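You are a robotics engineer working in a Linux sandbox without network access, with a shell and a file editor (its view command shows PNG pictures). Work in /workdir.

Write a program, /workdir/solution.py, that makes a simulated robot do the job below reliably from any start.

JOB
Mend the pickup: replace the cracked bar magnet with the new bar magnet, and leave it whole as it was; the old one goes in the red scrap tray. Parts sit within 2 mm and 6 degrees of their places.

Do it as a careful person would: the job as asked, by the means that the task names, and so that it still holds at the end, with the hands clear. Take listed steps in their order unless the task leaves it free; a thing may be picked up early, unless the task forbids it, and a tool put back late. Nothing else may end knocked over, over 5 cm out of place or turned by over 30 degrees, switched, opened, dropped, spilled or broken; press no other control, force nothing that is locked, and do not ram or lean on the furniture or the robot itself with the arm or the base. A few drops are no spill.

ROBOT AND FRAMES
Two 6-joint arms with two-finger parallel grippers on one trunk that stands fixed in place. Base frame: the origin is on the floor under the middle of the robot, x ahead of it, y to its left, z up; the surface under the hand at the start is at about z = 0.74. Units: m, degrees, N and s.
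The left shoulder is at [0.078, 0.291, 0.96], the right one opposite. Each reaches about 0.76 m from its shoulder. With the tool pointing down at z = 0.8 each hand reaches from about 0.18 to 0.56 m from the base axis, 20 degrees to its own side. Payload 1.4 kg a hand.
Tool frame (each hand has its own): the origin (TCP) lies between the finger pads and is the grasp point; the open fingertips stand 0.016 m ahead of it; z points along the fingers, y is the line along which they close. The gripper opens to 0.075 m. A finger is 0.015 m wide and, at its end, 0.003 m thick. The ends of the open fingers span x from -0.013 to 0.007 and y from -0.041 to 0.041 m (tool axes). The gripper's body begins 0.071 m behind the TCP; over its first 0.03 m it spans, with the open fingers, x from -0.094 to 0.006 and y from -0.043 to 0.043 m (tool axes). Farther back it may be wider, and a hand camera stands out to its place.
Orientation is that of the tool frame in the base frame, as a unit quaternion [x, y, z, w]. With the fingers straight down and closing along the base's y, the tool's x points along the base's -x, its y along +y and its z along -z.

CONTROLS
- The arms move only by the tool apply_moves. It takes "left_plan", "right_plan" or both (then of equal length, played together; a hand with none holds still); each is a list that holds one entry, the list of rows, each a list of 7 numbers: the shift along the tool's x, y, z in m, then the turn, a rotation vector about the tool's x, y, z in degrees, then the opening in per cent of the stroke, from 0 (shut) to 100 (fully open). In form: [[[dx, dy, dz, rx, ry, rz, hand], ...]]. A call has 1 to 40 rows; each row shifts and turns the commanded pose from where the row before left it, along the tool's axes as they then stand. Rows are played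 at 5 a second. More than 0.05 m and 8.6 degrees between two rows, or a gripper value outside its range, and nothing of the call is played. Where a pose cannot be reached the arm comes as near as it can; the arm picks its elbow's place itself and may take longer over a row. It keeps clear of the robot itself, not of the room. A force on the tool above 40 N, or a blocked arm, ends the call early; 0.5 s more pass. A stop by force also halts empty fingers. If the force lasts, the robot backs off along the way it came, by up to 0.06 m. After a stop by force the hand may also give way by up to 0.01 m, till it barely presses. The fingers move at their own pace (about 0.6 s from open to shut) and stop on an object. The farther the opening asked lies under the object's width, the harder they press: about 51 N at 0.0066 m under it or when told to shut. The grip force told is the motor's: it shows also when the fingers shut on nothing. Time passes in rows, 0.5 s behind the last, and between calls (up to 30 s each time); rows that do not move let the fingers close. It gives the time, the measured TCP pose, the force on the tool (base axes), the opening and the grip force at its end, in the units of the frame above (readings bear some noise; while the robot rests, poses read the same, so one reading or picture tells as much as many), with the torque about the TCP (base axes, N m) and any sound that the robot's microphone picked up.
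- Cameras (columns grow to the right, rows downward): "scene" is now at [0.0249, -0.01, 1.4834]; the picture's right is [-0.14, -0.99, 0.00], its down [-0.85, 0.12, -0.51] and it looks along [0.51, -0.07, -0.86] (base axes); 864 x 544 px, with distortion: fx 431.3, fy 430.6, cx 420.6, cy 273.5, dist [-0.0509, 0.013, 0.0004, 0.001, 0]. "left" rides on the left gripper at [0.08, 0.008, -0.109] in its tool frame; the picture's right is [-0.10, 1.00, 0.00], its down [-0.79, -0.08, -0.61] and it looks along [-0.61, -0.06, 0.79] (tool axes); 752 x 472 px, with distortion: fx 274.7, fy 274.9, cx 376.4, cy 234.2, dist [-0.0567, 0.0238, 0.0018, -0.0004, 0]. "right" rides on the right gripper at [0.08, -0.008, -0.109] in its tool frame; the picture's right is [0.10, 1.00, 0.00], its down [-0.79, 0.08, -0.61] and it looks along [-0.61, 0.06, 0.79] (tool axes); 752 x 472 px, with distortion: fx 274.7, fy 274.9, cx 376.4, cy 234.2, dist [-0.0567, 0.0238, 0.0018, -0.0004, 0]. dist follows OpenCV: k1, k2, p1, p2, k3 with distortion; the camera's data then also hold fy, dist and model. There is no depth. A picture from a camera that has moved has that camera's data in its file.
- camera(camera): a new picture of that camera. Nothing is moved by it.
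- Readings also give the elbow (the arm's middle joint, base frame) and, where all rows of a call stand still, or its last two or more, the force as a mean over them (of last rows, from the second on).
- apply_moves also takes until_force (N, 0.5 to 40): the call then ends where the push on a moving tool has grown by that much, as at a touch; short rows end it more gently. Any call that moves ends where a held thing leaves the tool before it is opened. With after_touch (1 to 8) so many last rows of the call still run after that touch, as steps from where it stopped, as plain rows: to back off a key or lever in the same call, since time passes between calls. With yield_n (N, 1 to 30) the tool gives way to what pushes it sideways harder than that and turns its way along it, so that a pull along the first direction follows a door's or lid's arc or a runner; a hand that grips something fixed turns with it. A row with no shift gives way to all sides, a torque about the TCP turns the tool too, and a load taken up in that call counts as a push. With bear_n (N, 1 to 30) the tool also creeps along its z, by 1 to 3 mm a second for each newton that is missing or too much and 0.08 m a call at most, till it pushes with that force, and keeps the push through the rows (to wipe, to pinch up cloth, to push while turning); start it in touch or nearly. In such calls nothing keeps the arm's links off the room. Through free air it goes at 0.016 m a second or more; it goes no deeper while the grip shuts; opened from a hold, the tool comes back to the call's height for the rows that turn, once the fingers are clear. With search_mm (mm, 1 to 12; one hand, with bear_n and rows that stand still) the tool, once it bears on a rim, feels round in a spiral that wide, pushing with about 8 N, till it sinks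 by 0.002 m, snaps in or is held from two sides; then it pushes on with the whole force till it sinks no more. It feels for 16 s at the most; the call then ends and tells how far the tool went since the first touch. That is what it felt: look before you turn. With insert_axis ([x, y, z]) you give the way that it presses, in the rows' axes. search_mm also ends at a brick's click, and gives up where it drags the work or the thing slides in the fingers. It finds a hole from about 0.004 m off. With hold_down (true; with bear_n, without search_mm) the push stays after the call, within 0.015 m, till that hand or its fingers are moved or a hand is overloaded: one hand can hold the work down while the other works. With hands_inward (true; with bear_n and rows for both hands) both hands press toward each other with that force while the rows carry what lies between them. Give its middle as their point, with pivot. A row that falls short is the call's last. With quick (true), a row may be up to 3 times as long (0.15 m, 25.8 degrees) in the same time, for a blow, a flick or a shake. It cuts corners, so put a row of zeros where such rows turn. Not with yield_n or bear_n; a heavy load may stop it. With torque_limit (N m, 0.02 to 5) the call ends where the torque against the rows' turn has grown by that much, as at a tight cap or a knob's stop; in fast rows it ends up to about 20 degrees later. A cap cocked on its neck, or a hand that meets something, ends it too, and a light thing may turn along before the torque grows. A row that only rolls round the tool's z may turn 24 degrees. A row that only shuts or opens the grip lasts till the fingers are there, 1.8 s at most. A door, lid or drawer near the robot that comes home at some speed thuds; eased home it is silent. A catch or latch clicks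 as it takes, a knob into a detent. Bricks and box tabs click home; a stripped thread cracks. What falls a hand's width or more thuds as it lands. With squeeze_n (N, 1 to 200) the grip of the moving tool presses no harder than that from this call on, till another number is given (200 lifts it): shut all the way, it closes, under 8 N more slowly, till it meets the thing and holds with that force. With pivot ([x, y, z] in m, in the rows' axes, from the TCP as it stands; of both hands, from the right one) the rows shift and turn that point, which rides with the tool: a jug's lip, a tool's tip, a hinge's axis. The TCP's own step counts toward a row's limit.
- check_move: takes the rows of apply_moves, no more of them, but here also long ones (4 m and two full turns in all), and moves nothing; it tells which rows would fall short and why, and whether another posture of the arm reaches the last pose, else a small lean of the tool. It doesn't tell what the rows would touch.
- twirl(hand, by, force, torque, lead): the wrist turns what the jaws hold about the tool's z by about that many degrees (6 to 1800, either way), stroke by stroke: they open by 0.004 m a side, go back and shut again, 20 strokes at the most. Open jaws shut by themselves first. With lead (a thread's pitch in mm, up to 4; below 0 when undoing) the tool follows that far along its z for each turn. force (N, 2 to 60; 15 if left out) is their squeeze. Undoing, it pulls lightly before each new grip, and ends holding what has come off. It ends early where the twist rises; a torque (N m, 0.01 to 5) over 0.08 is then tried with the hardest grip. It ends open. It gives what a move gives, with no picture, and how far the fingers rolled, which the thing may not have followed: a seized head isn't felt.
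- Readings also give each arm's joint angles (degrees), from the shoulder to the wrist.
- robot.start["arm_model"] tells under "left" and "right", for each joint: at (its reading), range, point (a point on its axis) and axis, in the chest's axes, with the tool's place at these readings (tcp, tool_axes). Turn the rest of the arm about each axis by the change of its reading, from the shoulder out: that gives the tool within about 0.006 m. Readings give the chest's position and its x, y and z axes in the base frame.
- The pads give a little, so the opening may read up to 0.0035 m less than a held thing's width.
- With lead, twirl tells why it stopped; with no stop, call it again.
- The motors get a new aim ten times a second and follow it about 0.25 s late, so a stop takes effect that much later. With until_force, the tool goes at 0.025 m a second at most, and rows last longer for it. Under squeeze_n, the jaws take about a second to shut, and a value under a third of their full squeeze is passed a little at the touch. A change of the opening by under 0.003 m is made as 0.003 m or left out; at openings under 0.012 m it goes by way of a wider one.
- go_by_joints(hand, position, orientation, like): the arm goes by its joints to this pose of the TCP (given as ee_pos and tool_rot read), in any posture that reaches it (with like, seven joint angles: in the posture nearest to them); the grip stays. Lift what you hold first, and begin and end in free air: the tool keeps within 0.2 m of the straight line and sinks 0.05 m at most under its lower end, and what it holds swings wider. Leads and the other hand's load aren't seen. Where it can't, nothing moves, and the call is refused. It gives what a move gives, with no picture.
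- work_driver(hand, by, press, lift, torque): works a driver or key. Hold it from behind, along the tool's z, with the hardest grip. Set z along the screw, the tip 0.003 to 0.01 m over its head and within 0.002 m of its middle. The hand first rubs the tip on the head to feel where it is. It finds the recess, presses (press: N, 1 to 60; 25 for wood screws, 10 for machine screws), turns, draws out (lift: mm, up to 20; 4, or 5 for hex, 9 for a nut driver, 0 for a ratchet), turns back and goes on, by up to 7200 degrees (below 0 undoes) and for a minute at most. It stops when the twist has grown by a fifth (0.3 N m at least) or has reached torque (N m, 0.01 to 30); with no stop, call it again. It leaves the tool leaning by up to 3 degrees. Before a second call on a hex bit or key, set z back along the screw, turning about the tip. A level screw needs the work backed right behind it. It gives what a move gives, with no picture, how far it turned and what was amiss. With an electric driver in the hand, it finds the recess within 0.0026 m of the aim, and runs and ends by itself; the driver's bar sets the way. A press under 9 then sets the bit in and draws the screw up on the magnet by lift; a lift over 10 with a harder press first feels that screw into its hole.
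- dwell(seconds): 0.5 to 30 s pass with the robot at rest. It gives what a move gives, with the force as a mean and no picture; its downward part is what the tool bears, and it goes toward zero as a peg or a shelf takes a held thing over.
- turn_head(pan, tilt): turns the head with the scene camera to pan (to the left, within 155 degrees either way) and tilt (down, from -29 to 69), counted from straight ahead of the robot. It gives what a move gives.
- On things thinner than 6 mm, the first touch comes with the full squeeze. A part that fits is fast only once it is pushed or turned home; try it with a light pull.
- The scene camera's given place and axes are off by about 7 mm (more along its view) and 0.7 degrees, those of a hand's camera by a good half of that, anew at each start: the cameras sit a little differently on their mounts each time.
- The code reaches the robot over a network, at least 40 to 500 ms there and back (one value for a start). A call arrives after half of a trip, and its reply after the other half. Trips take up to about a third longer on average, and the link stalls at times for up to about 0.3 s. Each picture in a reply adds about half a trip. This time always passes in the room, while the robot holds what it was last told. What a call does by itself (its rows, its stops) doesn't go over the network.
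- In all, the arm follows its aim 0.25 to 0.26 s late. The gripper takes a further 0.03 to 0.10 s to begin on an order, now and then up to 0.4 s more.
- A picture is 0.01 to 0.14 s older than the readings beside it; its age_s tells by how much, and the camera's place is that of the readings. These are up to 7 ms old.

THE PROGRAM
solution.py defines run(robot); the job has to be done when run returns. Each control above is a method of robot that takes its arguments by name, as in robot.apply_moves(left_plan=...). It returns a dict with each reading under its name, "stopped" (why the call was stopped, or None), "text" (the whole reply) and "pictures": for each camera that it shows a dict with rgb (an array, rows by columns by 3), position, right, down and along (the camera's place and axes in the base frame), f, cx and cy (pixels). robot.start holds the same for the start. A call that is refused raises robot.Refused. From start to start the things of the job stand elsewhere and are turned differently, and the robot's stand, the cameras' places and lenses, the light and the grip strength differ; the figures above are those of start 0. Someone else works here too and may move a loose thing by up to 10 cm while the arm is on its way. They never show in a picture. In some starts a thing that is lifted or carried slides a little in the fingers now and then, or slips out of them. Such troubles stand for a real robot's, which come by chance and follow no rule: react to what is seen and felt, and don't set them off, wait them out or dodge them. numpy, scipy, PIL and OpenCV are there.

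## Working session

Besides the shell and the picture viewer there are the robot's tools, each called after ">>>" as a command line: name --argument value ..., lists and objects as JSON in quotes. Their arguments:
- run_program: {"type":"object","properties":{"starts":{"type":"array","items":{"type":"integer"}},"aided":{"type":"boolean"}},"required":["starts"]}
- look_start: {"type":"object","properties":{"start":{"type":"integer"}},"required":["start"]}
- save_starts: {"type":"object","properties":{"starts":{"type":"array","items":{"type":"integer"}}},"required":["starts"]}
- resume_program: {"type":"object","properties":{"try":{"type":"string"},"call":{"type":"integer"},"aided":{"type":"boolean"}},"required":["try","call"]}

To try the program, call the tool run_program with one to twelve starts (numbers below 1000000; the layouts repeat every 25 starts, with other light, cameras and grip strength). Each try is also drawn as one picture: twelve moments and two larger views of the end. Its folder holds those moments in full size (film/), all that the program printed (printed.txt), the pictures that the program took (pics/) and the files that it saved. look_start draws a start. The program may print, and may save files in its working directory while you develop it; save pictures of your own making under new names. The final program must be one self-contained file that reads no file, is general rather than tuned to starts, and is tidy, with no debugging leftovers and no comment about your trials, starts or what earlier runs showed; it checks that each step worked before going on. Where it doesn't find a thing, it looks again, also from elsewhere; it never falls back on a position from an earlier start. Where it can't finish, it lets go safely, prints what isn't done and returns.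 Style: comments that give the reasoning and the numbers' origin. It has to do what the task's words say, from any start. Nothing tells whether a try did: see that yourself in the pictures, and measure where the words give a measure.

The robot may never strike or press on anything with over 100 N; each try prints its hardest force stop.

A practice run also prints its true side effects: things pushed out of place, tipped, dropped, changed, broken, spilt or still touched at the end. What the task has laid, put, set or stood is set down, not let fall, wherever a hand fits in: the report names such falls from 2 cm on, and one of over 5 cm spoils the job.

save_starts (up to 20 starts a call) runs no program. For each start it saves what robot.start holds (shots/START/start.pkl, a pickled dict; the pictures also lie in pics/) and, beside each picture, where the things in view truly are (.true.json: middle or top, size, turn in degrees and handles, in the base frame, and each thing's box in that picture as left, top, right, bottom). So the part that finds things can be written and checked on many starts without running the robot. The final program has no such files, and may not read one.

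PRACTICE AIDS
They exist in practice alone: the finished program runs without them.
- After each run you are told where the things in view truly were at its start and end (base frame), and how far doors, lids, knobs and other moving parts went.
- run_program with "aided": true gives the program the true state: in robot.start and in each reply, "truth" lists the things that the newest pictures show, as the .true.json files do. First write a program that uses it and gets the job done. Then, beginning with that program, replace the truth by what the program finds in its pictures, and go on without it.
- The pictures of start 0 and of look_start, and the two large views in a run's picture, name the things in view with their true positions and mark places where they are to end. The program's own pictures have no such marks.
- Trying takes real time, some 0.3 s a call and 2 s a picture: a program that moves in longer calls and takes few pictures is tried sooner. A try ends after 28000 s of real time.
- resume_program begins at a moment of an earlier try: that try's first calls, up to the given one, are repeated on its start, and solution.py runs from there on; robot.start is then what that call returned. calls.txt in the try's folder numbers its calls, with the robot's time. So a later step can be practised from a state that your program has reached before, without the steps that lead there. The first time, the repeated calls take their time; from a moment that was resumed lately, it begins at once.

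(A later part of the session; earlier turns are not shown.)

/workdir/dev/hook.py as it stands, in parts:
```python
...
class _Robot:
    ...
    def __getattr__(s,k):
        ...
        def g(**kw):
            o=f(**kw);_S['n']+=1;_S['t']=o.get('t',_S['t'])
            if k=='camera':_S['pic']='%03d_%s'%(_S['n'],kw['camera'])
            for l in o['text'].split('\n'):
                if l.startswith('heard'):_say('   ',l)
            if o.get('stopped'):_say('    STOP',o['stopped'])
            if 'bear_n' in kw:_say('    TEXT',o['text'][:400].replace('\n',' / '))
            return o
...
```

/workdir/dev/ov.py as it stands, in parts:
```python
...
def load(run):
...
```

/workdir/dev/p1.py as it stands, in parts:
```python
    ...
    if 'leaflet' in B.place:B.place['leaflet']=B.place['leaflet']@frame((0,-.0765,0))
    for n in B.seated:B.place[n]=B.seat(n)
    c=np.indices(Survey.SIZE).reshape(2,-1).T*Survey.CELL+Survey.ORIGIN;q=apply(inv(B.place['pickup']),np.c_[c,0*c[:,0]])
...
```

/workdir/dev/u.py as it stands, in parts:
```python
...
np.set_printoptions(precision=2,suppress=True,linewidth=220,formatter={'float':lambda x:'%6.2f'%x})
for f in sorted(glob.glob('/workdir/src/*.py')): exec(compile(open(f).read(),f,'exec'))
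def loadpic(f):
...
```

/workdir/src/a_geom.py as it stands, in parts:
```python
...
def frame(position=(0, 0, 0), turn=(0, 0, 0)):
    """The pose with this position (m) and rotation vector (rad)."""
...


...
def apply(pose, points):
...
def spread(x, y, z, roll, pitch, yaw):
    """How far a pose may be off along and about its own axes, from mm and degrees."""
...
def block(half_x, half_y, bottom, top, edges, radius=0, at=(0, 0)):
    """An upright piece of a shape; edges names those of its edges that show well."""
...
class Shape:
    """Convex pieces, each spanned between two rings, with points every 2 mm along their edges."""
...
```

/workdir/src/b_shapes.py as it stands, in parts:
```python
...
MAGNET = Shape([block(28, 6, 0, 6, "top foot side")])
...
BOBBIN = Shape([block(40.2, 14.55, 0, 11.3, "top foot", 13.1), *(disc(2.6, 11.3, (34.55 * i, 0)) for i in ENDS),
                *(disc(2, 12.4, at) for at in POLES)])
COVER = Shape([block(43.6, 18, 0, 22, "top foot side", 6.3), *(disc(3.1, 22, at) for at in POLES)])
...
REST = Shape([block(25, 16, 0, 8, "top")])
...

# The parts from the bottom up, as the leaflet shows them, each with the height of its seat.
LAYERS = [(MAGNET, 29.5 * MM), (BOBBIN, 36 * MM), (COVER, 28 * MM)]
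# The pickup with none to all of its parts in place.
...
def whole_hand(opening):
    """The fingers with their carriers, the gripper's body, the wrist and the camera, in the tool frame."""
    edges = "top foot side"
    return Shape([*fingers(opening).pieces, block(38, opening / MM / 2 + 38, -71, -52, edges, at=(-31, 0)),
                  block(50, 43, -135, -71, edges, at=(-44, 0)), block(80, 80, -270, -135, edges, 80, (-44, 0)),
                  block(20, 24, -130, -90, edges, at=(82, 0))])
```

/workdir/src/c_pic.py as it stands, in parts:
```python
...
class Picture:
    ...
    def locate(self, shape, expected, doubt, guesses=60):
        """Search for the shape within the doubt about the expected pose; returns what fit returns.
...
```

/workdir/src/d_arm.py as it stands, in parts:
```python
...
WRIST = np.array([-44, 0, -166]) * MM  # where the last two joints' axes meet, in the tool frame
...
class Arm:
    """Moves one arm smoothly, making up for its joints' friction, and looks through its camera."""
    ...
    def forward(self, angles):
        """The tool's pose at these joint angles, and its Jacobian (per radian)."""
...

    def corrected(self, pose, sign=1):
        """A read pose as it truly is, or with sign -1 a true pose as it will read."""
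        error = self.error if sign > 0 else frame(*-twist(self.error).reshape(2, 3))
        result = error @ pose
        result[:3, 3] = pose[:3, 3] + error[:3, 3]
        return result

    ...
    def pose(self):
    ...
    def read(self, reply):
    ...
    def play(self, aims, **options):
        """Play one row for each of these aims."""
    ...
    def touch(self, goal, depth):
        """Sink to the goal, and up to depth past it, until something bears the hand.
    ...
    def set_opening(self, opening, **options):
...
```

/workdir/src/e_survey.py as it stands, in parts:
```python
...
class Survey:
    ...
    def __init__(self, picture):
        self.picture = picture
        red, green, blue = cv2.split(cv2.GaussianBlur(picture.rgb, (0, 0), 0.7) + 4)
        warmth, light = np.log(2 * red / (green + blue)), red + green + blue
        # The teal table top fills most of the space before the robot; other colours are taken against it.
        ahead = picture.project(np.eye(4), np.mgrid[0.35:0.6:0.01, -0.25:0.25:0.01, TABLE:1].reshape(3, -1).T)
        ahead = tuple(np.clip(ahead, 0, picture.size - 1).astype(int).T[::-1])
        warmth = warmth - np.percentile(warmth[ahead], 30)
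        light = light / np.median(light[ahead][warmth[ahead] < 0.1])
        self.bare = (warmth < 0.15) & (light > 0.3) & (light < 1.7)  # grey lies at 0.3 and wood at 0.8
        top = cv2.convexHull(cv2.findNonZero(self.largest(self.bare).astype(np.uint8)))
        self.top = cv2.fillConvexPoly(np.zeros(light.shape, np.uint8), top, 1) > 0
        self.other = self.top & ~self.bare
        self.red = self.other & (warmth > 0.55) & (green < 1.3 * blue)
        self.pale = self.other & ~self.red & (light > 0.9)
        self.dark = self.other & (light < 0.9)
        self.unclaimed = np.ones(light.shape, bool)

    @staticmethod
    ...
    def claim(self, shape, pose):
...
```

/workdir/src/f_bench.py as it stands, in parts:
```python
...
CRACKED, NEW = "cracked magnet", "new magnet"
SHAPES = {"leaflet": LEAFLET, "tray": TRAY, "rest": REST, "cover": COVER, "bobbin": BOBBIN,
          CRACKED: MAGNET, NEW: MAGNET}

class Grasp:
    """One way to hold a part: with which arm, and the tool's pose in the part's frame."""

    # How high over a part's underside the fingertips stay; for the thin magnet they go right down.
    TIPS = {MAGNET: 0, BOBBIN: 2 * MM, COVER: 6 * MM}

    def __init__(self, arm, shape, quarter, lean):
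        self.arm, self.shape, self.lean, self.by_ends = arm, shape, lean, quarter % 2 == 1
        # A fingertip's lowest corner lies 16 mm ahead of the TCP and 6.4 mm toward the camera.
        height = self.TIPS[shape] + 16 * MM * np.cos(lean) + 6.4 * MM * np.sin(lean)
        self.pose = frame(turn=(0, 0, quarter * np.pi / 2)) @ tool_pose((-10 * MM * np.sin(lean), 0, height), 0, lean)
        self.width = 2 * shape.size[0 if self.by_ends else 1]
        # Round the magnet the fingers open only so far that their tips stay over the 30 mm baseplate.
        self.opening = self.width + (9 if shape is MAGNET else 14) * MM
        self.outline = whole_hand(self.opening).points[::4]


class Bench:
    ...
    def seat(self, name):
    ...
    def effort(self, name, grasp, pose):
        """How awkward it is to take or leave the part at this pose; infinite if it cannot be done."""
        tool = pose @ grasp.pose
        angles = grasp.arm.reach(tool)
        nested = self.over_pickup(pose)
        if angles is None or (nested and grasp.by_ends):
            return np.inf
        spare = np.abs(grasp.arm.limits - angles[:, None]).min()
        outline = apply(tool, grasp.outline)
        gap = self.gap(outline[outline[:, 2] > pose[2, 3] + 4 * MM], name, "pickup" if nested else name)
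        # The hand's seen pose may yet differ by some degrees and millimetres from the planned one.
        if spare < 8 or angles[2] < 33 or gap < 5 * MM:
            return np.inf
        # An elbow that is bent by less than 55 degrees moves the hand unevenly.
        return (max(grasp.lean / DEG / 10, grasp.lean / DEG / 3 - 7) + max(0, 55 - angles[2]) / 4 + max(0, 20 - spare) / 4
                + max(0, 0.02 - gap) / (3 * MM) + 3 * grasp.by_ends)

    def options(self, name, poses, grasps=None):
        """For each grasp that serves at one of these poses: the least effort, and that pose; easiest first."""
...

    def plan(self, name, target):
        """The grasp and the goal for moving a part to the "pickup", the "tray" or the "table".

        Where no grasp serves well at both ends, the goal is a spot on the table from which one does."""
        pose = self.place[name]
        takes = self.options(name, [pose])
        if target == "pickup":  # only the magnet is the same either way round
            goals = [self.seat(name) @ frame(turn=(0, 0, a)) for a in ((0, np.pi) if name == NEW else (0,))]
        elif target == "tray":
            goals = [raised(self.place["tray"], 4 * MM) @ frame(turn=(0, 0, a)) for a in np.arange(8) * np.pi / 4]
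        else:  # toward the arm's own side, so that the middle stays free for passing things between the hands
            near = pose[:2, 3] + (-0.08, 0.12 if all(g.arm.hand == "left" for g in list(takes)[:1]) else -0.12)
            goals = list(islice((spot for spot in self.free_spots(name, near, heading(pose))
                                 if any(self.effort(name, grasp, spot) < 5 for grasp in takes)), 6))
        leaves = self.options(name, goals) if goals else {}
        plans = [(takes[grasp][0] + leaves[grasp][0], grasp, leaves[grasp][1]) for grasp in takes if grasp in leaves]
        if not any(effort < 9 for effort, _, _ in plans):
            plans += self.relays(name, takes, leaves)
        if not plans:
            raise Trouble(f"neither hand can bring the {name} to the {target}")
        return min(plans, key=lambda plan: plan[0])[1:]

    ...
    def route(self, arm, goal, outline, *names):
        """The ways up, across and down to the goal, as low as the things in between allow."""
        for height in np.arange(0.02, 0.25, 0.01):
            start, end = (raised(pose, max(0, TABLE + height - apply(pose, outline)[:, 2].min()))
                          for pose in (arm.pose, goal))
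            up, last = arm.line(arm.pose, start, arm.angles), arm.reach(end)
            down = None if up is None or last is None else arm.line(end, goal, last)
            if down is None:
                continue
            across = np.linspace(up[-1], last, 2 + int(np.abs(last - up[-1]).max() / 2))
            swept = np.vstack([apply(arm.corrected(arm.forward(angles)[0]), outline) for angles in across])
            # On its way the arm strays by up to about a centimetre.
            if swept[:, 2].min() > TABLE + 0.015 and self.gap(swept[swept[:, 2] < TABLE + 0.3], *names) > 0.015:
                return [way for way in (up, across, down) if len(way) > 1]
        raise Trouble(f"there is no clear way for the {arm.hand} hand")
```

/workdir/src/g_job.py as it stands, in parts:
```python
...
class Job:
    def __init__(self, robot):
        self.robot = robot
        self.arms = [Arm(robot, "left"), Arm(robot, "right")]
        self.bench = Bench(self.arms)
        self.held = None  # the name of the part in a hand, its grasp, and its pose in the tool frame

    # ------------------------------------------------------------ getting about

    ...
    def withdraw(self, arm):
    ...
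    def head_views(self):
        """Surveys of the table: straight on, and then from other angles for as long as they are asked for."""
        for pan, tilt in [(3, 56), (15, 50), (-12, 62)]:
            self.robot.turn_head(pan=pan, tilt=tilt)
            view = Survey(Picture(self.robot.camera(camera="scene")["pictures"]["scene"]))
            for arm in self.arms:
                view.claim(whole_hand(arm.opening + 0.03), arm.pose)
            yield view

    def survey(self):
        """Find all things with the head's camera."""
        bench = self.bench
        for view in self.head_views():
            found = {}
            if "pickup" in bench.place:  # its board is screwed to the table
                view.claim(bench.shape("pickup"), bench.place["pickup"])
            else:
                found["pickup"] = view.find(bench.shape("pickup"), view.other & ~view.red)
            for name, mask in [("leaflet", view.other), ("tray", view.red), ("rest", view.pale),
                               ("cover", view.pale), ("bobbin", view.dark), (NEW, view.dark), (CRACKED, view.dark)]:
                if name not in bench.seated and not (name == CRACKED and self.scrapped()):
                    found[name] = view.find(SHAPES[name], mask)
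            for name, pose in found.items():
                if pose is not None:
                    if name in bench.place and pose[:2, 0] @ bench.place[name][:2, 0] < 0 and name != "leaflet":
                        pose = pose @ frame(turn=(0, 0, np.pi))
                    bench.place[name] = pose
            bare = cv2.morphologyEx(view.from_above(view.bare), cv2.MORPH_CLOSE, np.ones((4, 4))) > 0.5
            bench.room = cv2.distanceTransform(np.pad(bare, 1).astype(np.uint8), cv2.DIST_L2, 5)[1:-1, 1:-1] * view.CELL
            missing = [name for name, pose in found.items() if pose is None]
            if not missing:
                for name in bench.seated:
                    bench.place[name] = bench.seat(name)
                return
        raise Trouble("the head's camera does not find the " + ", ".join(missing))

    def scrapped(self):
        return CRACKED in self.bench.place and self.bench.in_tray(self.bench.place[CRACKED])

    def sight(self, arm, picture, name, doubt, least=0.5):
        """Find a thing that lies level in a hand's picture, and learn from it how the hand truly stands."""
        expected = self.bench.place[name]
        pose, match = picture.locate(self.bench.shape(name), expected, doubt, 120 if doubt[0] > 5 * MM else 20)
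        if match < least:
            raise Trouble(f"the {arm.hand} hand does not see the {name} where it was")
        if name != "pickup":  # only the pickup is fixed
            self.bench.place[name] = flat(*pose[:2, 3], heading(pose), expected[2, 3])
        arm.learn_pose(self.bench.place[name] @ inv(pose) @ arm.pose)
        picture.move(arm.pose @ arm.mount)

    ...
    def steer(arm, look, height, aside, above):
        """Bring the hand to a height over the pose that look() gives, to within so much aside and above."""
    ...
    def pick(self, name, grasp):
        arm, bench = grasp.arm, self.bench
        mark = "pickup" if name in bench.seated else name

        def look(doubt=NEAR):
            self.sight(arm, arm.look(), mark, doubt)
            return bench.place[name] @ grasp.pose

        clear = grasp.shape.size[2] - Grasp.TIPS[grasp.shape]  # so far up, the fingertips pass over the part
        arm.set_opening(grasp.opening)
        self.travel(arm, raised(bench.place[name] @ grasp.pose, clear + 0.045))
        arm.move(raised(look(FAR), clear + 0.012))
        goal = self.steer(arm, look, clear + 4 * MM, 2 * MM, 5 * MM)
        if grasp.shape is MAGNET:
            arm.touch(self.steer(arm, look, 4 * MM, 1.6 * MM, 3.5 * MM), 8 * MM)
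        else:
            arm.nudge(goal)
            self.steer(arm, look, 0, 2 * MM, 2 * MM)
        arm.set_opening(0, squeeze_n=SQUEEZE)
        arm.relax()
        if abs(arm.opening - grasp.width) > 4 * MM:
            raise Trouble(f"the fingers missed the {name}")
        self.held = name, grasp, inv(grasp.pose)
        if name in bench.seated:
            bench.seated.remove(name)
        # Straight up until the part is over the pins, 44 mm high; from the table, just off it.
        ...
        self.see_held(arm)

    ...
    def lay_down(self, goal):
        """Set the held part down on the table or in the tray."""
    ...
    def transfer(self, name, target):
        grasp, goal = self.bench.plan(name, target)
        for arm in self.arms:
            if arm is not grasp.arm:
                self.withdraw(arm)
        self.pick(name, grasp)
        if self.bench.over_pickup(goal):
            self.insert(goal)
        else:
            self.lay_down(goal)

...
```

```bash
cd /workdir; python3 - <<'E'
def sub(f,*pairs):
    s=open('/workdir/src/'+f).read()
    for a,b in zip(pairs[::2],pairs[1::2]):
        assert a in s,(f,a)
        s=s.replace(a,b)
    open('/workdir/src/'+f,'w').write(s)
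sub('c_pic.py','GAIN *','2 *')
sub('b_shapes.py','''
# The parts from the bottom up''','''# The window sill overhangs the table at the height of a wrist; it is given in the frame of the fixed pickup.
SILL = Shape([block(600, 92, 211, 236, "top foot side", at=(752, 200))])
# The wrist's motor stands out from the last joint's axis, on the side away from the shoulder.
MOTOR = Shape([block(40, 33, -200, -133, "top foot side", at=(-70, 0))])

# The parts from the bottom up''',
'''block(50, 43, -135, -71, edges, at=(-44, 0)), block(80, 80, -270, -135, edges, 80, (-44, 0)),
                  block(20, 24, -130, -90, edges, at=(82, 0))])''','''block(50, 43, -101, -71, edges, at=(-44, 0)), block(45, 45, -280, -101, edges, 45, (-44, 0)),
                  block(18, 24, -128, -92, edges, at=(83, 0))])''')
sub('d_arm.py','''    def corrected(self, pose, sign=1):''','''    def motor(self, angles):
        """The pose of the wrist's motor in the tool frame; it stays behind as the tool rolls."""
        return frame((WRIST[0], 0, 0), (0, 0, -angles[5] * DEG * (self.axes[5] @ self.model_tool[:3, 2])))

    def corrected(self, pose, sign=1):''')
sub('f_bench.py','"rest": REST,','"rest": REST, "sill": SILL,',
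'"cover": COVER, "bobbin": BOBBIN,\n          CRACKED','\n          "cover": COVER, "bobbin": BOBBIN, CRACKED',
'''# How high over a part's underside the fingertips stay; for the thin magnet they go right down.
    TIPS = {MAGNET: 0, BOBBIN: 2 * MM, COVER: 6 * MM}''','''# How high over a part's underside the fingertips stay: they go right down for the thin magnet,
    # and for the bobbin, so as to hold both its flanges.
    TIPS = {MAGNET: 0, BOBBIN: 0, COVER: 6 * MM}''',
'''        outline = apply(tool, grasp.outline)
        gap = self.gap(outline[outline[:, 2] > pose[2, 3] + 4 * MM], name, "pickup" if nested else name)
''','''        outline = apply(tool, grasp.outline)
        motor = apply(tool @ grasp.arm.motor(angles), MOTOR.points[::4])
        gap = min(self.gap(outline[outline[:, 2] > pose[2, 3] + 4 * MM], name, "pickup" if nested else name),
                  # The wrist also has to get there from above, and its place is known less well.
                  self.gap(np.r_[motor, motor + (0, 0, 0.05)], name) - 0.012)
''',
'''            swept = np.vstack([apply(arm.corrected(arm.forward(angles)[0]), outline) for angles in across])
''','''            swept = np.vstack([apply(arm.corrected(arm.forward(angles)[0]),
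                                     np.r_[outline, apply(arm.motor(angles), MOTOR.points[::4])]) for angles in across])
''',
'''    def plan(self, name, target):
        """The grasp''','''    def plan(self, name, target, held=None):
        """The grasp''',
'''        takes = self.options(name, [pose])
''','''        takes = {held: (0, pose)} if held else self.options(name, [pose])
''')
sub('e_survey.py','''        self.dark = self.other & (light < 0.9)
''','''        self.dark = self.other & (light < 0.9)
        self.dull = self.other & ~self.red
''')
sub('g_job.py','''                view.claim(whole_hand(arm.opening + 0.03), arm.pose)
''','''                view.claim(whole_hand(arm.opening + 0.03), arm.pose)
                view.claim(MOTOR, arm.pose @ arm.motor(arm.angles))
''','view.other & ~view.red','view.dull','(CRACKED, view.dark)','(CRACKED, view.dull)',
'''                for name in bench.seated:
                    bench.place[name] = bench.seat(name)
                return
''','''                for name in bench.seated:
                    bench.place[name] = bench.seat(name)
                if "sill" not in bench.place:
                    bench.place["sill"] = view.picture.locate(SILL, bench.place["pickup"],
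                                                              spread(6, 6, 2, 0.3, 0.3, 1), 15)[0]
                return
''',
'''        if grasp.shape is MAGNET:
            arm.touch(self.steer(arm, look, 4 * MM, 1.6 * MM, 3.5 * MM), 8 * MM)
''','''        if grasp.shape is MAGNET or (grasp.shape is BOBBIN and name not in bench.seated):
            arm.touch(self.steer(arm, look, 5 * MM, 1.8 * MM, 4 * MM), 8 * MM)
''','''            self.steer(arm, look, 0, 2 * MM, 2 * MM)
''','''            self.steer(arm, look, -MM, 2 * MM, 1.5 * MM)
''',
'''        goal = self.steer(arm, look, clear + 4 * MM, 2 * MM, 5 * MM)
''','''        goal = self.steer(arm, look, clear + 8 * MM, 2.5 * MM, 7 * MM)
''',
'''        grasp, goal = self.bench.plan(name, target)
        for arm in self.arms:
            if arm is not grasp.arm:
                self.withdraw(arm)
        self.pick(name, grasp)
''','''        grasp, goal = self.bench.plan(name, target)
        for arm in self.arms:
            if arm is not grasp.arm:
                self.withdraw(arm)
        self.pick(name, grasp)
''',
'''            self.held = None
            grasp.arm.set_opening(grasp.opening)
''','''            grasp.arm.play([grasp.arm.aim] * 4)
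            if abs(grasp.arm.opening - grasp.width) < 4 * MM:
                self.lay_down(self.bench.plan(name, "table", grasp)[1])
            self.held = None
''','least=0.5','least=0.42')
sub('../dev/hook.py',"if l.startswith('heard')","if l.startswith('heard') or 'leant' in l")
E
sed -i "s/^    for n in B.seated:B.place/    B.place['sill']=B.place['pickup']\n&/" dev/p1.py
cat > dev/t1.py <<'E'
exec(open('/workdir/dev/u.py').read())
class Rb: pass
r=Rb();r.start=pickle.load(open('shots/2/start.pkl','rb'))
for h in('left','right'):
    A=Arm(r,h);print(A.motor(A.model_angles)[:3,0],(apply(inv(A.model_tool),A.pivots[4])-WRIST)/.04)
E
python3 dev/t1.py; python3 dev/p1.py 0 2 7 9 12 17 18 20 & python3 dev/p1.py 21 22 23 24 19 8 1; wait
```

```text
[  0.90   0.44   0.00] [ -0.89  -0.43  -0.01]
[  0.70  -0.71   0.00] [ -0.69   0.70  -0.01]
21  |cov l30 e3+3 (0.45,0.20,-90) |bob l30 e3+3 (0.53,0.24,-90) |cra l30 e3+3 (0.41,0.00,45) |cra r10 e1+1 |new l30 e3+3 |bob l30 e3+3 |cov l30 e3+3 8s
0  |cov l10 e1+1 (0.41,0.22,-90) |bob l10 e1+1 (0.49,0.24,-90) |cra l10 e1+1 (0.38,0.12,0) |cra r30 e3+3 |new l10 e1+1 |bob l10 e1+1 |cov l10 e1+1 9s
2  |cov l20 e2+2 (0.51,0.28,-90) |bob l20 e2+2 (0.41,0.30,-90) |cra l20 e2+2 (0.44,0.03,0) |cra r30 e3+3 |new l20 e2+2 |bob l20 e2+2 |cov l20 e2+2 8s
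22  |cov l30 e3+3 (0.45,0.20,-90) |bob l30 e3+3 (0.53,0.24,-90) |cra l30 e3+3 (0.44,0.00,0) |cra r10 e1+1 |new r25E e8+6 (0.44,0.00,0) |new l30 e3+3 |bob l30 e3+3 |cov l30 e3+3 14s
7  |cov l10 e1+1 (0.41,0.22,-90) |bob l10 e1+1 (0.49,0.24,-90) |cra l10 e1+1 (0.38,0.00,0) |cra r30 e3+3 |new l25 e5+2 |bob l10 e1+1 |cov l10 e1+1 9s
23  |cov l30 e3+3 (0.45,0.20,-90) |bob l30 e3+3 (0.53,0.24,-90) |cra l30 e3+3 (0.41,0.00,45) |cra r10 e1+1 |new l30 e4+3 |bob l30 e3+3 |cov l30 e3+3 9s
9  |cov l10 e1+1 (0.39,0.26,-90) |bob l10 e1+1 (0.47,0.28,-90) |cra l10 e1+1 (0.38,0.03,0) |cra r30 e3+3 |new r30 e5+3 (0.38,0.03,0) |new l10 e1+1 |bob l10 e1+1 |cov l10 e1+1 15s
24  |cov l10 e1+1 (0.33,0.24,-45) |bob l10 e1+1 (0.27,0.18,-45) |cra l10 e1+1 (0.41,-0.03,0) |cra r40 e6+10 |new l10 e1+1 |bob l10 e1+1 |cov l10 e1+1 12s
19  |cov l15 e2+1 (0.39,0.14,-90) |bob l15 e2+1 (0.47,0.18,-90) |cra r30 e3+3 |new l15 e1+2 |bob l15 e1+2 |cov l15 e1+2 3s
12  |cov l10 e1+1 (0.39,0.26,-90) |bob l10 e1+1 (0.47,0.28,-90) |cra l10 e1+1 (0.38,0.03,0) |cra r30 e3+3 |new l25 e4+2 |bob l10 e1+1 |cov l10 e1+1 10s
8  |cov l10 e1+1 (0.41,0.22,-90) |bob l10 e1+1 (0.39,0.10,-90) |cra l10 e1+1 (0.38,0.00,0) |cra r30 e3+3 |new l10 e4+1 |bob l10 e1+1 |cov l10 e1+1 10s
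1  |cov l10 e1+1 (0.45,0.34,-90) |bob l10 e1+1 (0.55,0.38,-90) |cra l10 e1+1 (0.41,-0.03,45) |cra r30 e3+3 |new l15 e5+1 |bob l10 e1+1 |cov l10 e1+1 10sTraceback (most recent call last):
  File "/workdir/dev/p1.py", line 18, in <module>
    g,G=B.plan(*st);n=st[0]
        ~~~~~~^^^^^
  File "/workdir/src/f_bench.py", line 121, in plan
    raise Trouble(f"neither hand can bring the {name} to the {target}")
Trouble: neither hand can bring the new magnet to the pickup
```

```bash
cd /workdir && ls && wc -l src/*.py && cat src/a_geom.py src/b_shapes.py src/c_pic.py
```

```text
dev
mk.sh
pics
runs
shots
solution.py
src
start0
tab.py
  119 src/a_geom.py
   51 src/b_shapes.py
  154 src/c_pic.py
  200 src/d_arm.py
   85 src/e_survey.py
  153 src/f_bench.py
  282 src/g_job.py
 1044 total
from itertools import islice

import cv2
import numpy as np
from numpy.linalg import inv, norm
from scipy.spatial import ConvexHull
from scipy.spatial.transform import Rotation

MM = 0.001
DEG = np.pi / 180
TABLE = 0.74  # height of the table top, from the task


class Trouble(Exception):
    """A step did not work out; the text says what was seen."""


# ---------------------------------------------------------------- poses (4 x 4 matrices)

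def frame(position=(0, 0, 0), turn=(0, 0, 0)):
    """The pose with this position (m) and rotation vector (rad)."""
    pose = np.eye(4)
    pose[:3, :3] = cv2.Rodrigues(np.array(turn, float))[0]
    pose[:3, 3] = position
    return pose


def twist(pose):
    """Position and rotation vector of a pose, as six numbers."""
    return np.r_[pose[:3, 3], Rotation.from_matrix(pose[:3, :3]).as_rotvec()]


def apply(pose, points):
    return points @ pose[:3, :3].T + pose[:3, 3]


def heading(pose):
    """The direction of a thing's long (x) axis, seen from above."""
    return np.arctan2(pose[1, 0], pose[0, 0])


def flat(x, y, yaw, z=TABLE):
    """The pose of a thing that lies level."""
    return frame((x, y, z), (0, 0, yaw))


def raised(pose, height):
    return frame((0, 0, height)) @ pose


def spread(x, y, z, roll, pitch, yaw):
    """How far a pose may be off along and about its own axes, from mm and degrees."""
    return np.r_[np.multiply((x, y, z), MM), np.multiply((roll, pitch, yaw), DEG)]


# ---------------------------------------------------------------- shapes (sizes in mm)

def ring(half_x, half_y, z, radius=0, at=(0, 0)):
    """A level rectangle with rounded corners, anticlockwise."""
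    arc = np.linspace(0, np.pi / 2, 1 if radius == 0 else 4 if radius < 8 else 7)
    points = np.array([(at[0] + i * (half_x - radius) + radius * np.cos(a + k * np.pi / 2),
                        at[1] + j * (half_y - radius) + radius * np.sin(a + k * np.pi / 2), z)
                       for k, (i, j) in enumerate([(1, 1), (-1, 1), (-1, -1), (1, -1)]) for a in arc])
    return points[norm(points - np.roll(points, 1, 0), axis=1) > 1e-6] * MM


def block(half_x, half_y, bottom, top, edges, radius=0, at=(0, 0)):
    """An upright piece of a shape; edges names those of its edges that show well."""
    return ring(half_x, half_y, bottom, radius, at), ring(half_x, half_y, top, radius, at), edges


def disc(radius, z, at):
    """A circle on a face: a hole or a screw head."""
    return block(radius, radius, z, z, "top", radius, at)


class Shape:
    """Convex pieces, each spanned between two rings, with points every 2 mm along their edges."""

    def __init__(self, pieces):
        self.pieces, self.solids, samples = pieces, [], []
        for low, high, edges in pieces:
            after_low, after_high = np.roll(low, -1, 0), np.roll(high, -1, 0)
            wall = np.cross(after_low - low, high - low)
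            lines = []
            if "top" in edges:
                lines += [(a, b, 0 * n, 0 * n) for a, b, n in zip(high, after_high, wall)]
            if "foot" in edges:
                lines += [(a, b, 0 * n, 0 * n) for a, b, n in zip(low, after_low, wall)]
            if "side" in edges:  # these show only on the outline, so the walls beside them are kept
                lines += zip(low, high, wall, np.roll(wall, 1, 0))
            for a, b, wall_a, wall_b in lines:
                count = max(1, int(norm(b - a) / (2 * MM)))
                samples += [(a + (b - a) * (k + 0.5) / count, (b - a) / norm(b - a), wall_a, wall_b)
                            for k in range(count)]
            if high[0, 2] > low[0, 2]:
                self.solids.append(np.unique(ConvexHull(np.r_[low, high]).equations.round(7), axis=0))
        self.points, self.along, self.wall_a, self.wall_b = np.reshape(samples, (-1, 4, 3)).transpose(1, 0, 2)
        self.corners = np.vstack([np.r_[low, high] for low, high, _ in pieces])
        self.size = self.corners.max(0)  # half its length, half its width, and its height

    def hides(self, eye, points, grow):
        """Which points have a piece, grown by so much, between them and the eye."""
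        hidden = np.zeros(len(points), bool)
        for planes in self.solids:
            a = planes[:, :3] @ eye + planes[:, 3] - grow
            b = points @ planes[:, :3].T + planes[:, 3] - grow
            cut = a / np.where(a == b, 1e-12, a - b)
            enter = np.where((a > 0) & (b <= 0), cut, 0).max(1)
            leave = np.where((a <= 0) & (b > 0), cut, 1).min(1)
            hidden |= (enter < leave) & ~((a > 0) & (b > 0)).any(1)
        return hidden

    def distance(self, points):
        """A lower bound, up to 0.05 m, on the distance of the nearest of these points; negative inside."""
        points = points[((points > self.corners.min(0) - 0.05) & (points < self.size + 0.05)).all(1)]
        return min((points @ p[:, :3].T + p[:, 3]).max(1).min(initial=0.05) for p in self.solids)


# All sizes were measured in hand-camera pictures. A thing's frame lies in the middle of its
# underside, with x along its length.
ENDS = (1, -1)
BOARD = [block(70, 34.8, 0, 14.8, "top foot side"), block(47, 20.8, 16, 27.4, "top foot"),
         *(disc(3.9, 15.9, (59.2 * i, 24 * j)) for i in ENDS for j in ENDS)]
BASEPLATE = [block(40.7, 14.9, 28, 29.3, "top", 5.7),
             *(block(4.9, 11.9, 29.5, 36, "top foot side", at=(33.7 * i, 0)) for i in ENDS),  # spacers
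             *(block(1.9, 1.9, 36, 43, "side", 1.9, (34.6 * i, 0)) for i in ENDS),  # pins
             *(block(4.9, 1.75, 29.5, 32.8, "top", at=(23.9 * i, 8.65 * j)) for i in ENDS for j in ENDS)]
MAGNET = Shape([block(28, 6, 0, 6, "top foot side")])
POLES = [(9.86 * (k - 2.5), 0) for k in range(6)]
BOBBIN = Shape([block(40.2, 14.55, 0, 11.3, "top foot", 13.1), *(disc(2.6, 11.3, (34.55 * i, 0)) for i in ENDS),
                *(disc(2, 12.4, at) for at in POLES)])
COVER = Shape([block(43.6, 18, 0, 22, "top foot side", 6.3), *(disc(3.1, 22, at) for at in POLES)])
TRAY = Shape([block(64.5, 44.3, 24, 24, "top", 8), block(62, 42, 0, 0, "top", 5), block(59.5, 39.5, 4, 4, "top", 3),
              *((ring(1, 39, 0, at=(60.7 * i, 0)), ring(1, 40, 24, at=(63.3 * i, 0)), "") for i in ENDS),  # walls
              *((ring(59, 1, 0, at=(0, 40.7 * i)), ring(60, 1, 24, at=(0, 43.1 * i)), "") for i in ENDS)])
REST = Shape([block(25, 16, 0, 8, "top")])
# The leaflet is an A3 sheet that leans back on a prop; its frame lies 20 mm behind its front foot.
LEAFLET = Shape([(ring(211, 96.5, 0, at=(0, 76.5)), ring(211, 1, 261, at=(0, 133)), "top foot side")])
# The window sill overhangs the table at the height of a wrist; it is given in the frame of the fixed pickup.
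SILL = Shape([block(600, 92, 211, 236, "top foot side", at=(752, 200))])
# The wrist's motor stands out from the last joint's axis, on the side away from the shoulder.
MOTOR = Shape([block(40, 33, -200, -133, "top foot side", at=(-70, 0))])

# The parts from the bottom up, as the leaflet shows them, each with the height of its seat.
LAYERS = [(MAGNET, 29.5 * MM), (BOBBIN, 36 * MM), (COVER, 28 * MM)]
# The pickup with none to all of its parts in place.
PICKUP = [Shape(BOARD + BASEPLATE + [(low + (0, 0, seat), high + (0, 0, seat), edges)
                                     for part, seat in LAYERS[:count] for low, high, edges in part.pieces])
          for count in range(4)]


def fingers(opening):
    """Both fingers in the tool frame, from their sections (z, x from, x to, thickness)."""
    pieces = []
    for side in ENDS:
        root, bend, tip = (ring((x1 - x0) / 2, t / 2, z, at=((x0 + x1) / 2, side * (opening / MM + t + 0.6) / 2))
                           for z, x0, x1, t in [(-40, -44, 7.1, 18.8), (-12, -26.6, 7, 7.2), (16, -6.8, 6.4, 2.5)])
        pieces += [(root, bend, "side"), (bend, tip, "side top")]
    return Shape(pieces)


def whole_hand(opening):
    """The fingers with their carriers, the gripper's body, the wrist and the camera, in the tool frame."""
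    edges = "top foot side"
    return Shape([*fingers(opening).pieces, block(38, opening / MM / 2 + 38, -71, -52, edges, at=(-31, 0)),
                  block(50, 43, -101, -71, edges, at=(-44, 0)), block(45, 45, -280, -101, edges, 45, (-44, 0)),
                  block(18, 24, -128, -92, edges, at=(83, 0))])


# ---------------------------------------------------------------- finding a known shape in a picture

class Picture:
    """A picture, and the pose of its camera in the base frame."""

    def __init__(self, data, pose=None):
        self.rgb = cv2.GaussianBlur(data["rgb"].astype(np.float32), (0, 0), 0.6)
        # Grain is mostly one of brightness, so differences of colour count for more at an edge.
        self.vivid = self.rgb + 2 * (self.rgb - self.rgb.mean(2, keepdims=True))
        self.size = np.array(self.rgb.shape[1::-1])
        self.focal = np.array([data["f"], data["fy"]])
        self.centre = np.array([data["cx"], data["cy"]])
        self.dist = np.array(data["dist"], float)
        axes = Rotation.from_matrix(np.array([data["right"], data["down"], data["along"]]).T)
        self.pose = frame(data["position"], axes.as_rotvec()) if pose is None else pose
        self.in_front = []  # (shape, pose, margin) of things that may hide what is sought

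    def move(self, pose):
        """The camera turned out to be at this pose; what is in front of it goes along."""
        self.in_front = [(shape, pose @ inv(self.pose) @ place, margin) for shape, place, margin in self.in_front]
        self.pose = pose

    def project(self, pose, points):
        """The pixels of points that are given in the frame pose."""
        x, y, z = apply(inv(self.pose) @ pose, points).T
        x, y = x / np.maximum(z, 0.01), y / np.maximum(z, 0.01)
        k1, k2, p1, p2, k3 = self.dist
        r = x * x + y * y
        scale = 1 + r * (k1 + r * (k2 + r * k3))
        return np.c_[x * scale + 2 * p1 * x * y + p2 * (r + 2 * x * x),
                     y * scale + 2 * p2 * x * y + p1 * (r + 2 * y * y)] * self.focal + self.centre

    def on_level(self, pixels, z):
        """Where the rays of these pixels meet the height z, as x and y."""
        plain = (np.reshape(pixels, (-1, 1, 2)) - self.centre) / self.focal
        rays = cv2.undistortPoints(plain, np.eye(3), self.dist)[:, 0]
        rays = np.c_[rays, np.ones(len(rays))] @ self.pose[:3, :3].T
        eye = self.pose[:3, 3]
        return eye[:2] + rays[:, :2] * (z - eye[2]) / np.minimum(rays[:, 2:], -1e-3)

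    def shows(self, pose, points):
        """Which points lie in the picture with nothing known in front of them."""
        pixels = self.project(pose, points)
        seen = ((pixels > 3) & (pixels < self.size - 4)).all(1)
        for shape, place, margin in self.in_front:
            back = inv(place)
            seen &= ~shape.hides((back @ self.pose)[:3, 3], apply(back @ pose, points), margin)
        return seen

    def visible_edges(self, shape, pose):
        """The points and directions of the shape's edges that this camera sees."""
        eye = (inv(pose) @ self.pose)[:3, 3]
        view = eye - shape.points
        keep = np.flatnonzero((shape.wall_a * view).sum(1) * (shape.wall_b * view).sum(1) <= 0)
        keep = keep[~shape.hides(eye, shape.points[keep], -0.2 * MM)]
        keep = keep[self.shows(pose, shape.points[keep])]
        return shape.points[keep], shape.along[keep]

    def edge_normals(self, pose, points, along):
        pixels = self.project(pose, points)
        step = self.project(pose, points + 0.1 * MM * along) - pixels
        return pixels, step[:, ::-1] * (-1, 1) / (norm(step, axis=1)[:, None] + 1e-12)

    def colours(self, pixels):
        return cv2.remap(self.vivid, pixels.astype(np.float32), None, cv2.INTER_LINEAR,
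                         borderMode=cv2.BORDER_REPLICATE)

    def nearest_edges(self, pixels, normals, reach):
        """For each pixel the best edge within reach along its normal, and how clear it is (0 to 1)."""
        steps = np.arange(-reach - 1.5, reach + 1.51, 0.5)
        lines = pixels[:, None] + steps[:, None] * normals[:, None]
        beside = (normals[:, ::-1] * (-1, 1))[:, None]
        profile = sum(self.colours(lines + k * beside) for k in (-1, 0, 1)) / 3
        slope = norm(profile[:, 2:] - profile[:, :-2], axis=2)
        before, here, after, steps = slope[:, :-2], slope[:, 1:-1], slope[:, 2:], steps[2:-2]
        merit = ((here >= before) & (here > after)) * np.sqrt(here) * np.exp(-(steps / reach) ** 2)
        best = np.arange(len(pixels)), merit.argmax(1)
        a, b, c = before[best], here[best], after[best]
        offset = steps[best[1]] + 0.25 * (a - c) / np.minimum(a - 2 * b + c, -1e-6)  # top of a parabola
        clear = (merit[best] > 0) * np.clip((b - 4) / 16, 0, 1)  # grain reaches 4 grey levels a pixel
        return pixels + (clear > 0)[:, None] * offset[:, None] * normals, clear

    def fit(self, shape, pose, expected, doubt, reaches=(4, 2.5, 1.5, 1.5)):
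        """Pull the shape's edges onto the picture's, held to the expected pose within its doubt.

        Returns the pose and the share of the visible edges that then lie on an edge."""
        for reach in reaches:
            points, along = self.visible_edges(shape, pose)
            if len(points) < 15:
                return pose, 0.0
            pixels, normals = self.edge_normals(pose, points, along)
            found, clear = self.nearest_edges(pixels, normals, reach)

            def misfit(trial):
                return ((self.project(trial, points) - found) * normals).sum(1)

            error = misfit(pose)
            slopes = np.array([misfit(pose @ frame(d[:3], d[3:])) - error for d in 1e-5 * np.eye(6)]).T / 1e-5
            off, step = twist(inv(expected) @ pose), np.zeros(6)
            for _ in range(4):
                weight = clear / (1 + ((error + slopes @ step) / (0.3 * reach)) ** 2)
                step = -np.linalg.solve(slopes.T @ (slopes * weight[:, None]) + np.diag(doubt ** -2),
                                        slopes.T @ (weight * error) + off * doubt ** -2)
            pose = pose @ frame(step[:3], step[3:])
        return pose, float(np.mean(np.sqrt(clear) * np.exp(-(misfit(pose) / 0.8) ** 2)))

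    def edge_maps(self):
        """How much of an edge there is near each pixel, for eight directions of its normal."""
        dx, dy = (cv2.Sobel(self.vivid, cv2.CV_32F, i, 1 - i, scale=1 / 8) for i in (1, 0))
        xx, xy, yy = (dx * dx).sum(2), (dx * dy).sum(2), (dy * dy).sum(2)
        turns = np.arange(8, dtype=np.float32) * np.float32(np.pi / 8)
        across = [np.sqrt(np.abs(c * c * xx + 2 * c * s * xy + s * s * yy))
                  for c, s in zip(np.cos(turns), np.sin(turns))]
        pure = [np.maximum(across[k] - 1.5 * across[k - 4], 0) for k in range(8)]
        return np.array([cv2.GaussianBlur(p / (p + 8), (0, 0), 1.2) for p in pure])

    def locate(self, shape, expected, doubt, guesses=60):
        """Search for the shape within the doubt about the expected pose; returns what fit returns.

        Each guess at its distance and attitude is slid over the picture, and the best few are fitted."""
        points, along = self.visible_edges(shape, expected)
        if len(points) < 15:
            return expected, 0.0
        middle = points.mean(0)
        few = slice(None, None, 1 + len(points) // 150)
        points, along = points[few], along[few]
        # The shifts square to the line of sight that move the shape by one column and one row.
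        sight = (inv(expected) @ self.pose)[:3, 3] - middle
        rate = (self.project(expected, middle + MM * np.eye(3)) - self.project(expected, middle[None])).T / MM
        per_pixel = inv(np.vstack([rate, sight]))[:, :2]
        half_u, half_v = np.clip(3 * norm(rate * doubt[:3], axis=1), 3, 60).astype(int)
        shifts = np.stack(np.meshgrid(np.arange(-half_u, half_u + 1), np.arange(-half_v, half_v + 1)), -1)
        shifts = shifts @ per_pixel.T
        pad = 130
        if not hasattr(self, "maps"):
            self.maps = np.pad(self.edge_maps(), ((0, 0), (pad, pad), (pad, pad)), constant_values=0.1)
        ranked = []
        for k, guess in enumerate(np.random.default_rng(0).normal(size=(guesses, 6)) * doubt):
            guess = guess * (k > 0)
            turn = frame(middle) @ frame(turn=guess[3:]) @ frame(-middle)
            turn[:3, 3] += sight * (guess[:3] @ sight) / (sight @ sight)
            pixels, normals = self.edge_normals(expected @ turn, points, along)
            u, v = (np.clip(pixels.round(), -60, self.size + 60).astype(int) + pad).T
            way = np.round(np.arctan2(normals[:, 1], normals[:, 0]) * 8 / np.pi).astype(int) % 8
            score = sum(self.maps[w, b - half_v:b + half_v + 1, a - half_u:a + half_u + 1]
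                        for w, a, b in zip(way, u, v)) / len(u)
            score = score - 0.002 * (((shifts + turn[:3, 3]) / doubt[:3]) ** 2).sum(2)
            best = np.unravel_index(score.argmax(), score.shape)
            ranked.append((score[best], expected @ frame(shifts[best]) @ turn))
        ranked.sort(key=lambda entry: -entry[0])
        fits = [self.fit(shape, pose, expected, doubt) for _, pose in ranked[:2 + guesses // 15]]
        return max(fits, key=lambda f: f[1] - 0.003 * np.sum((twist(inv(expected) @ f[0]) / doubt) ** 2))
```

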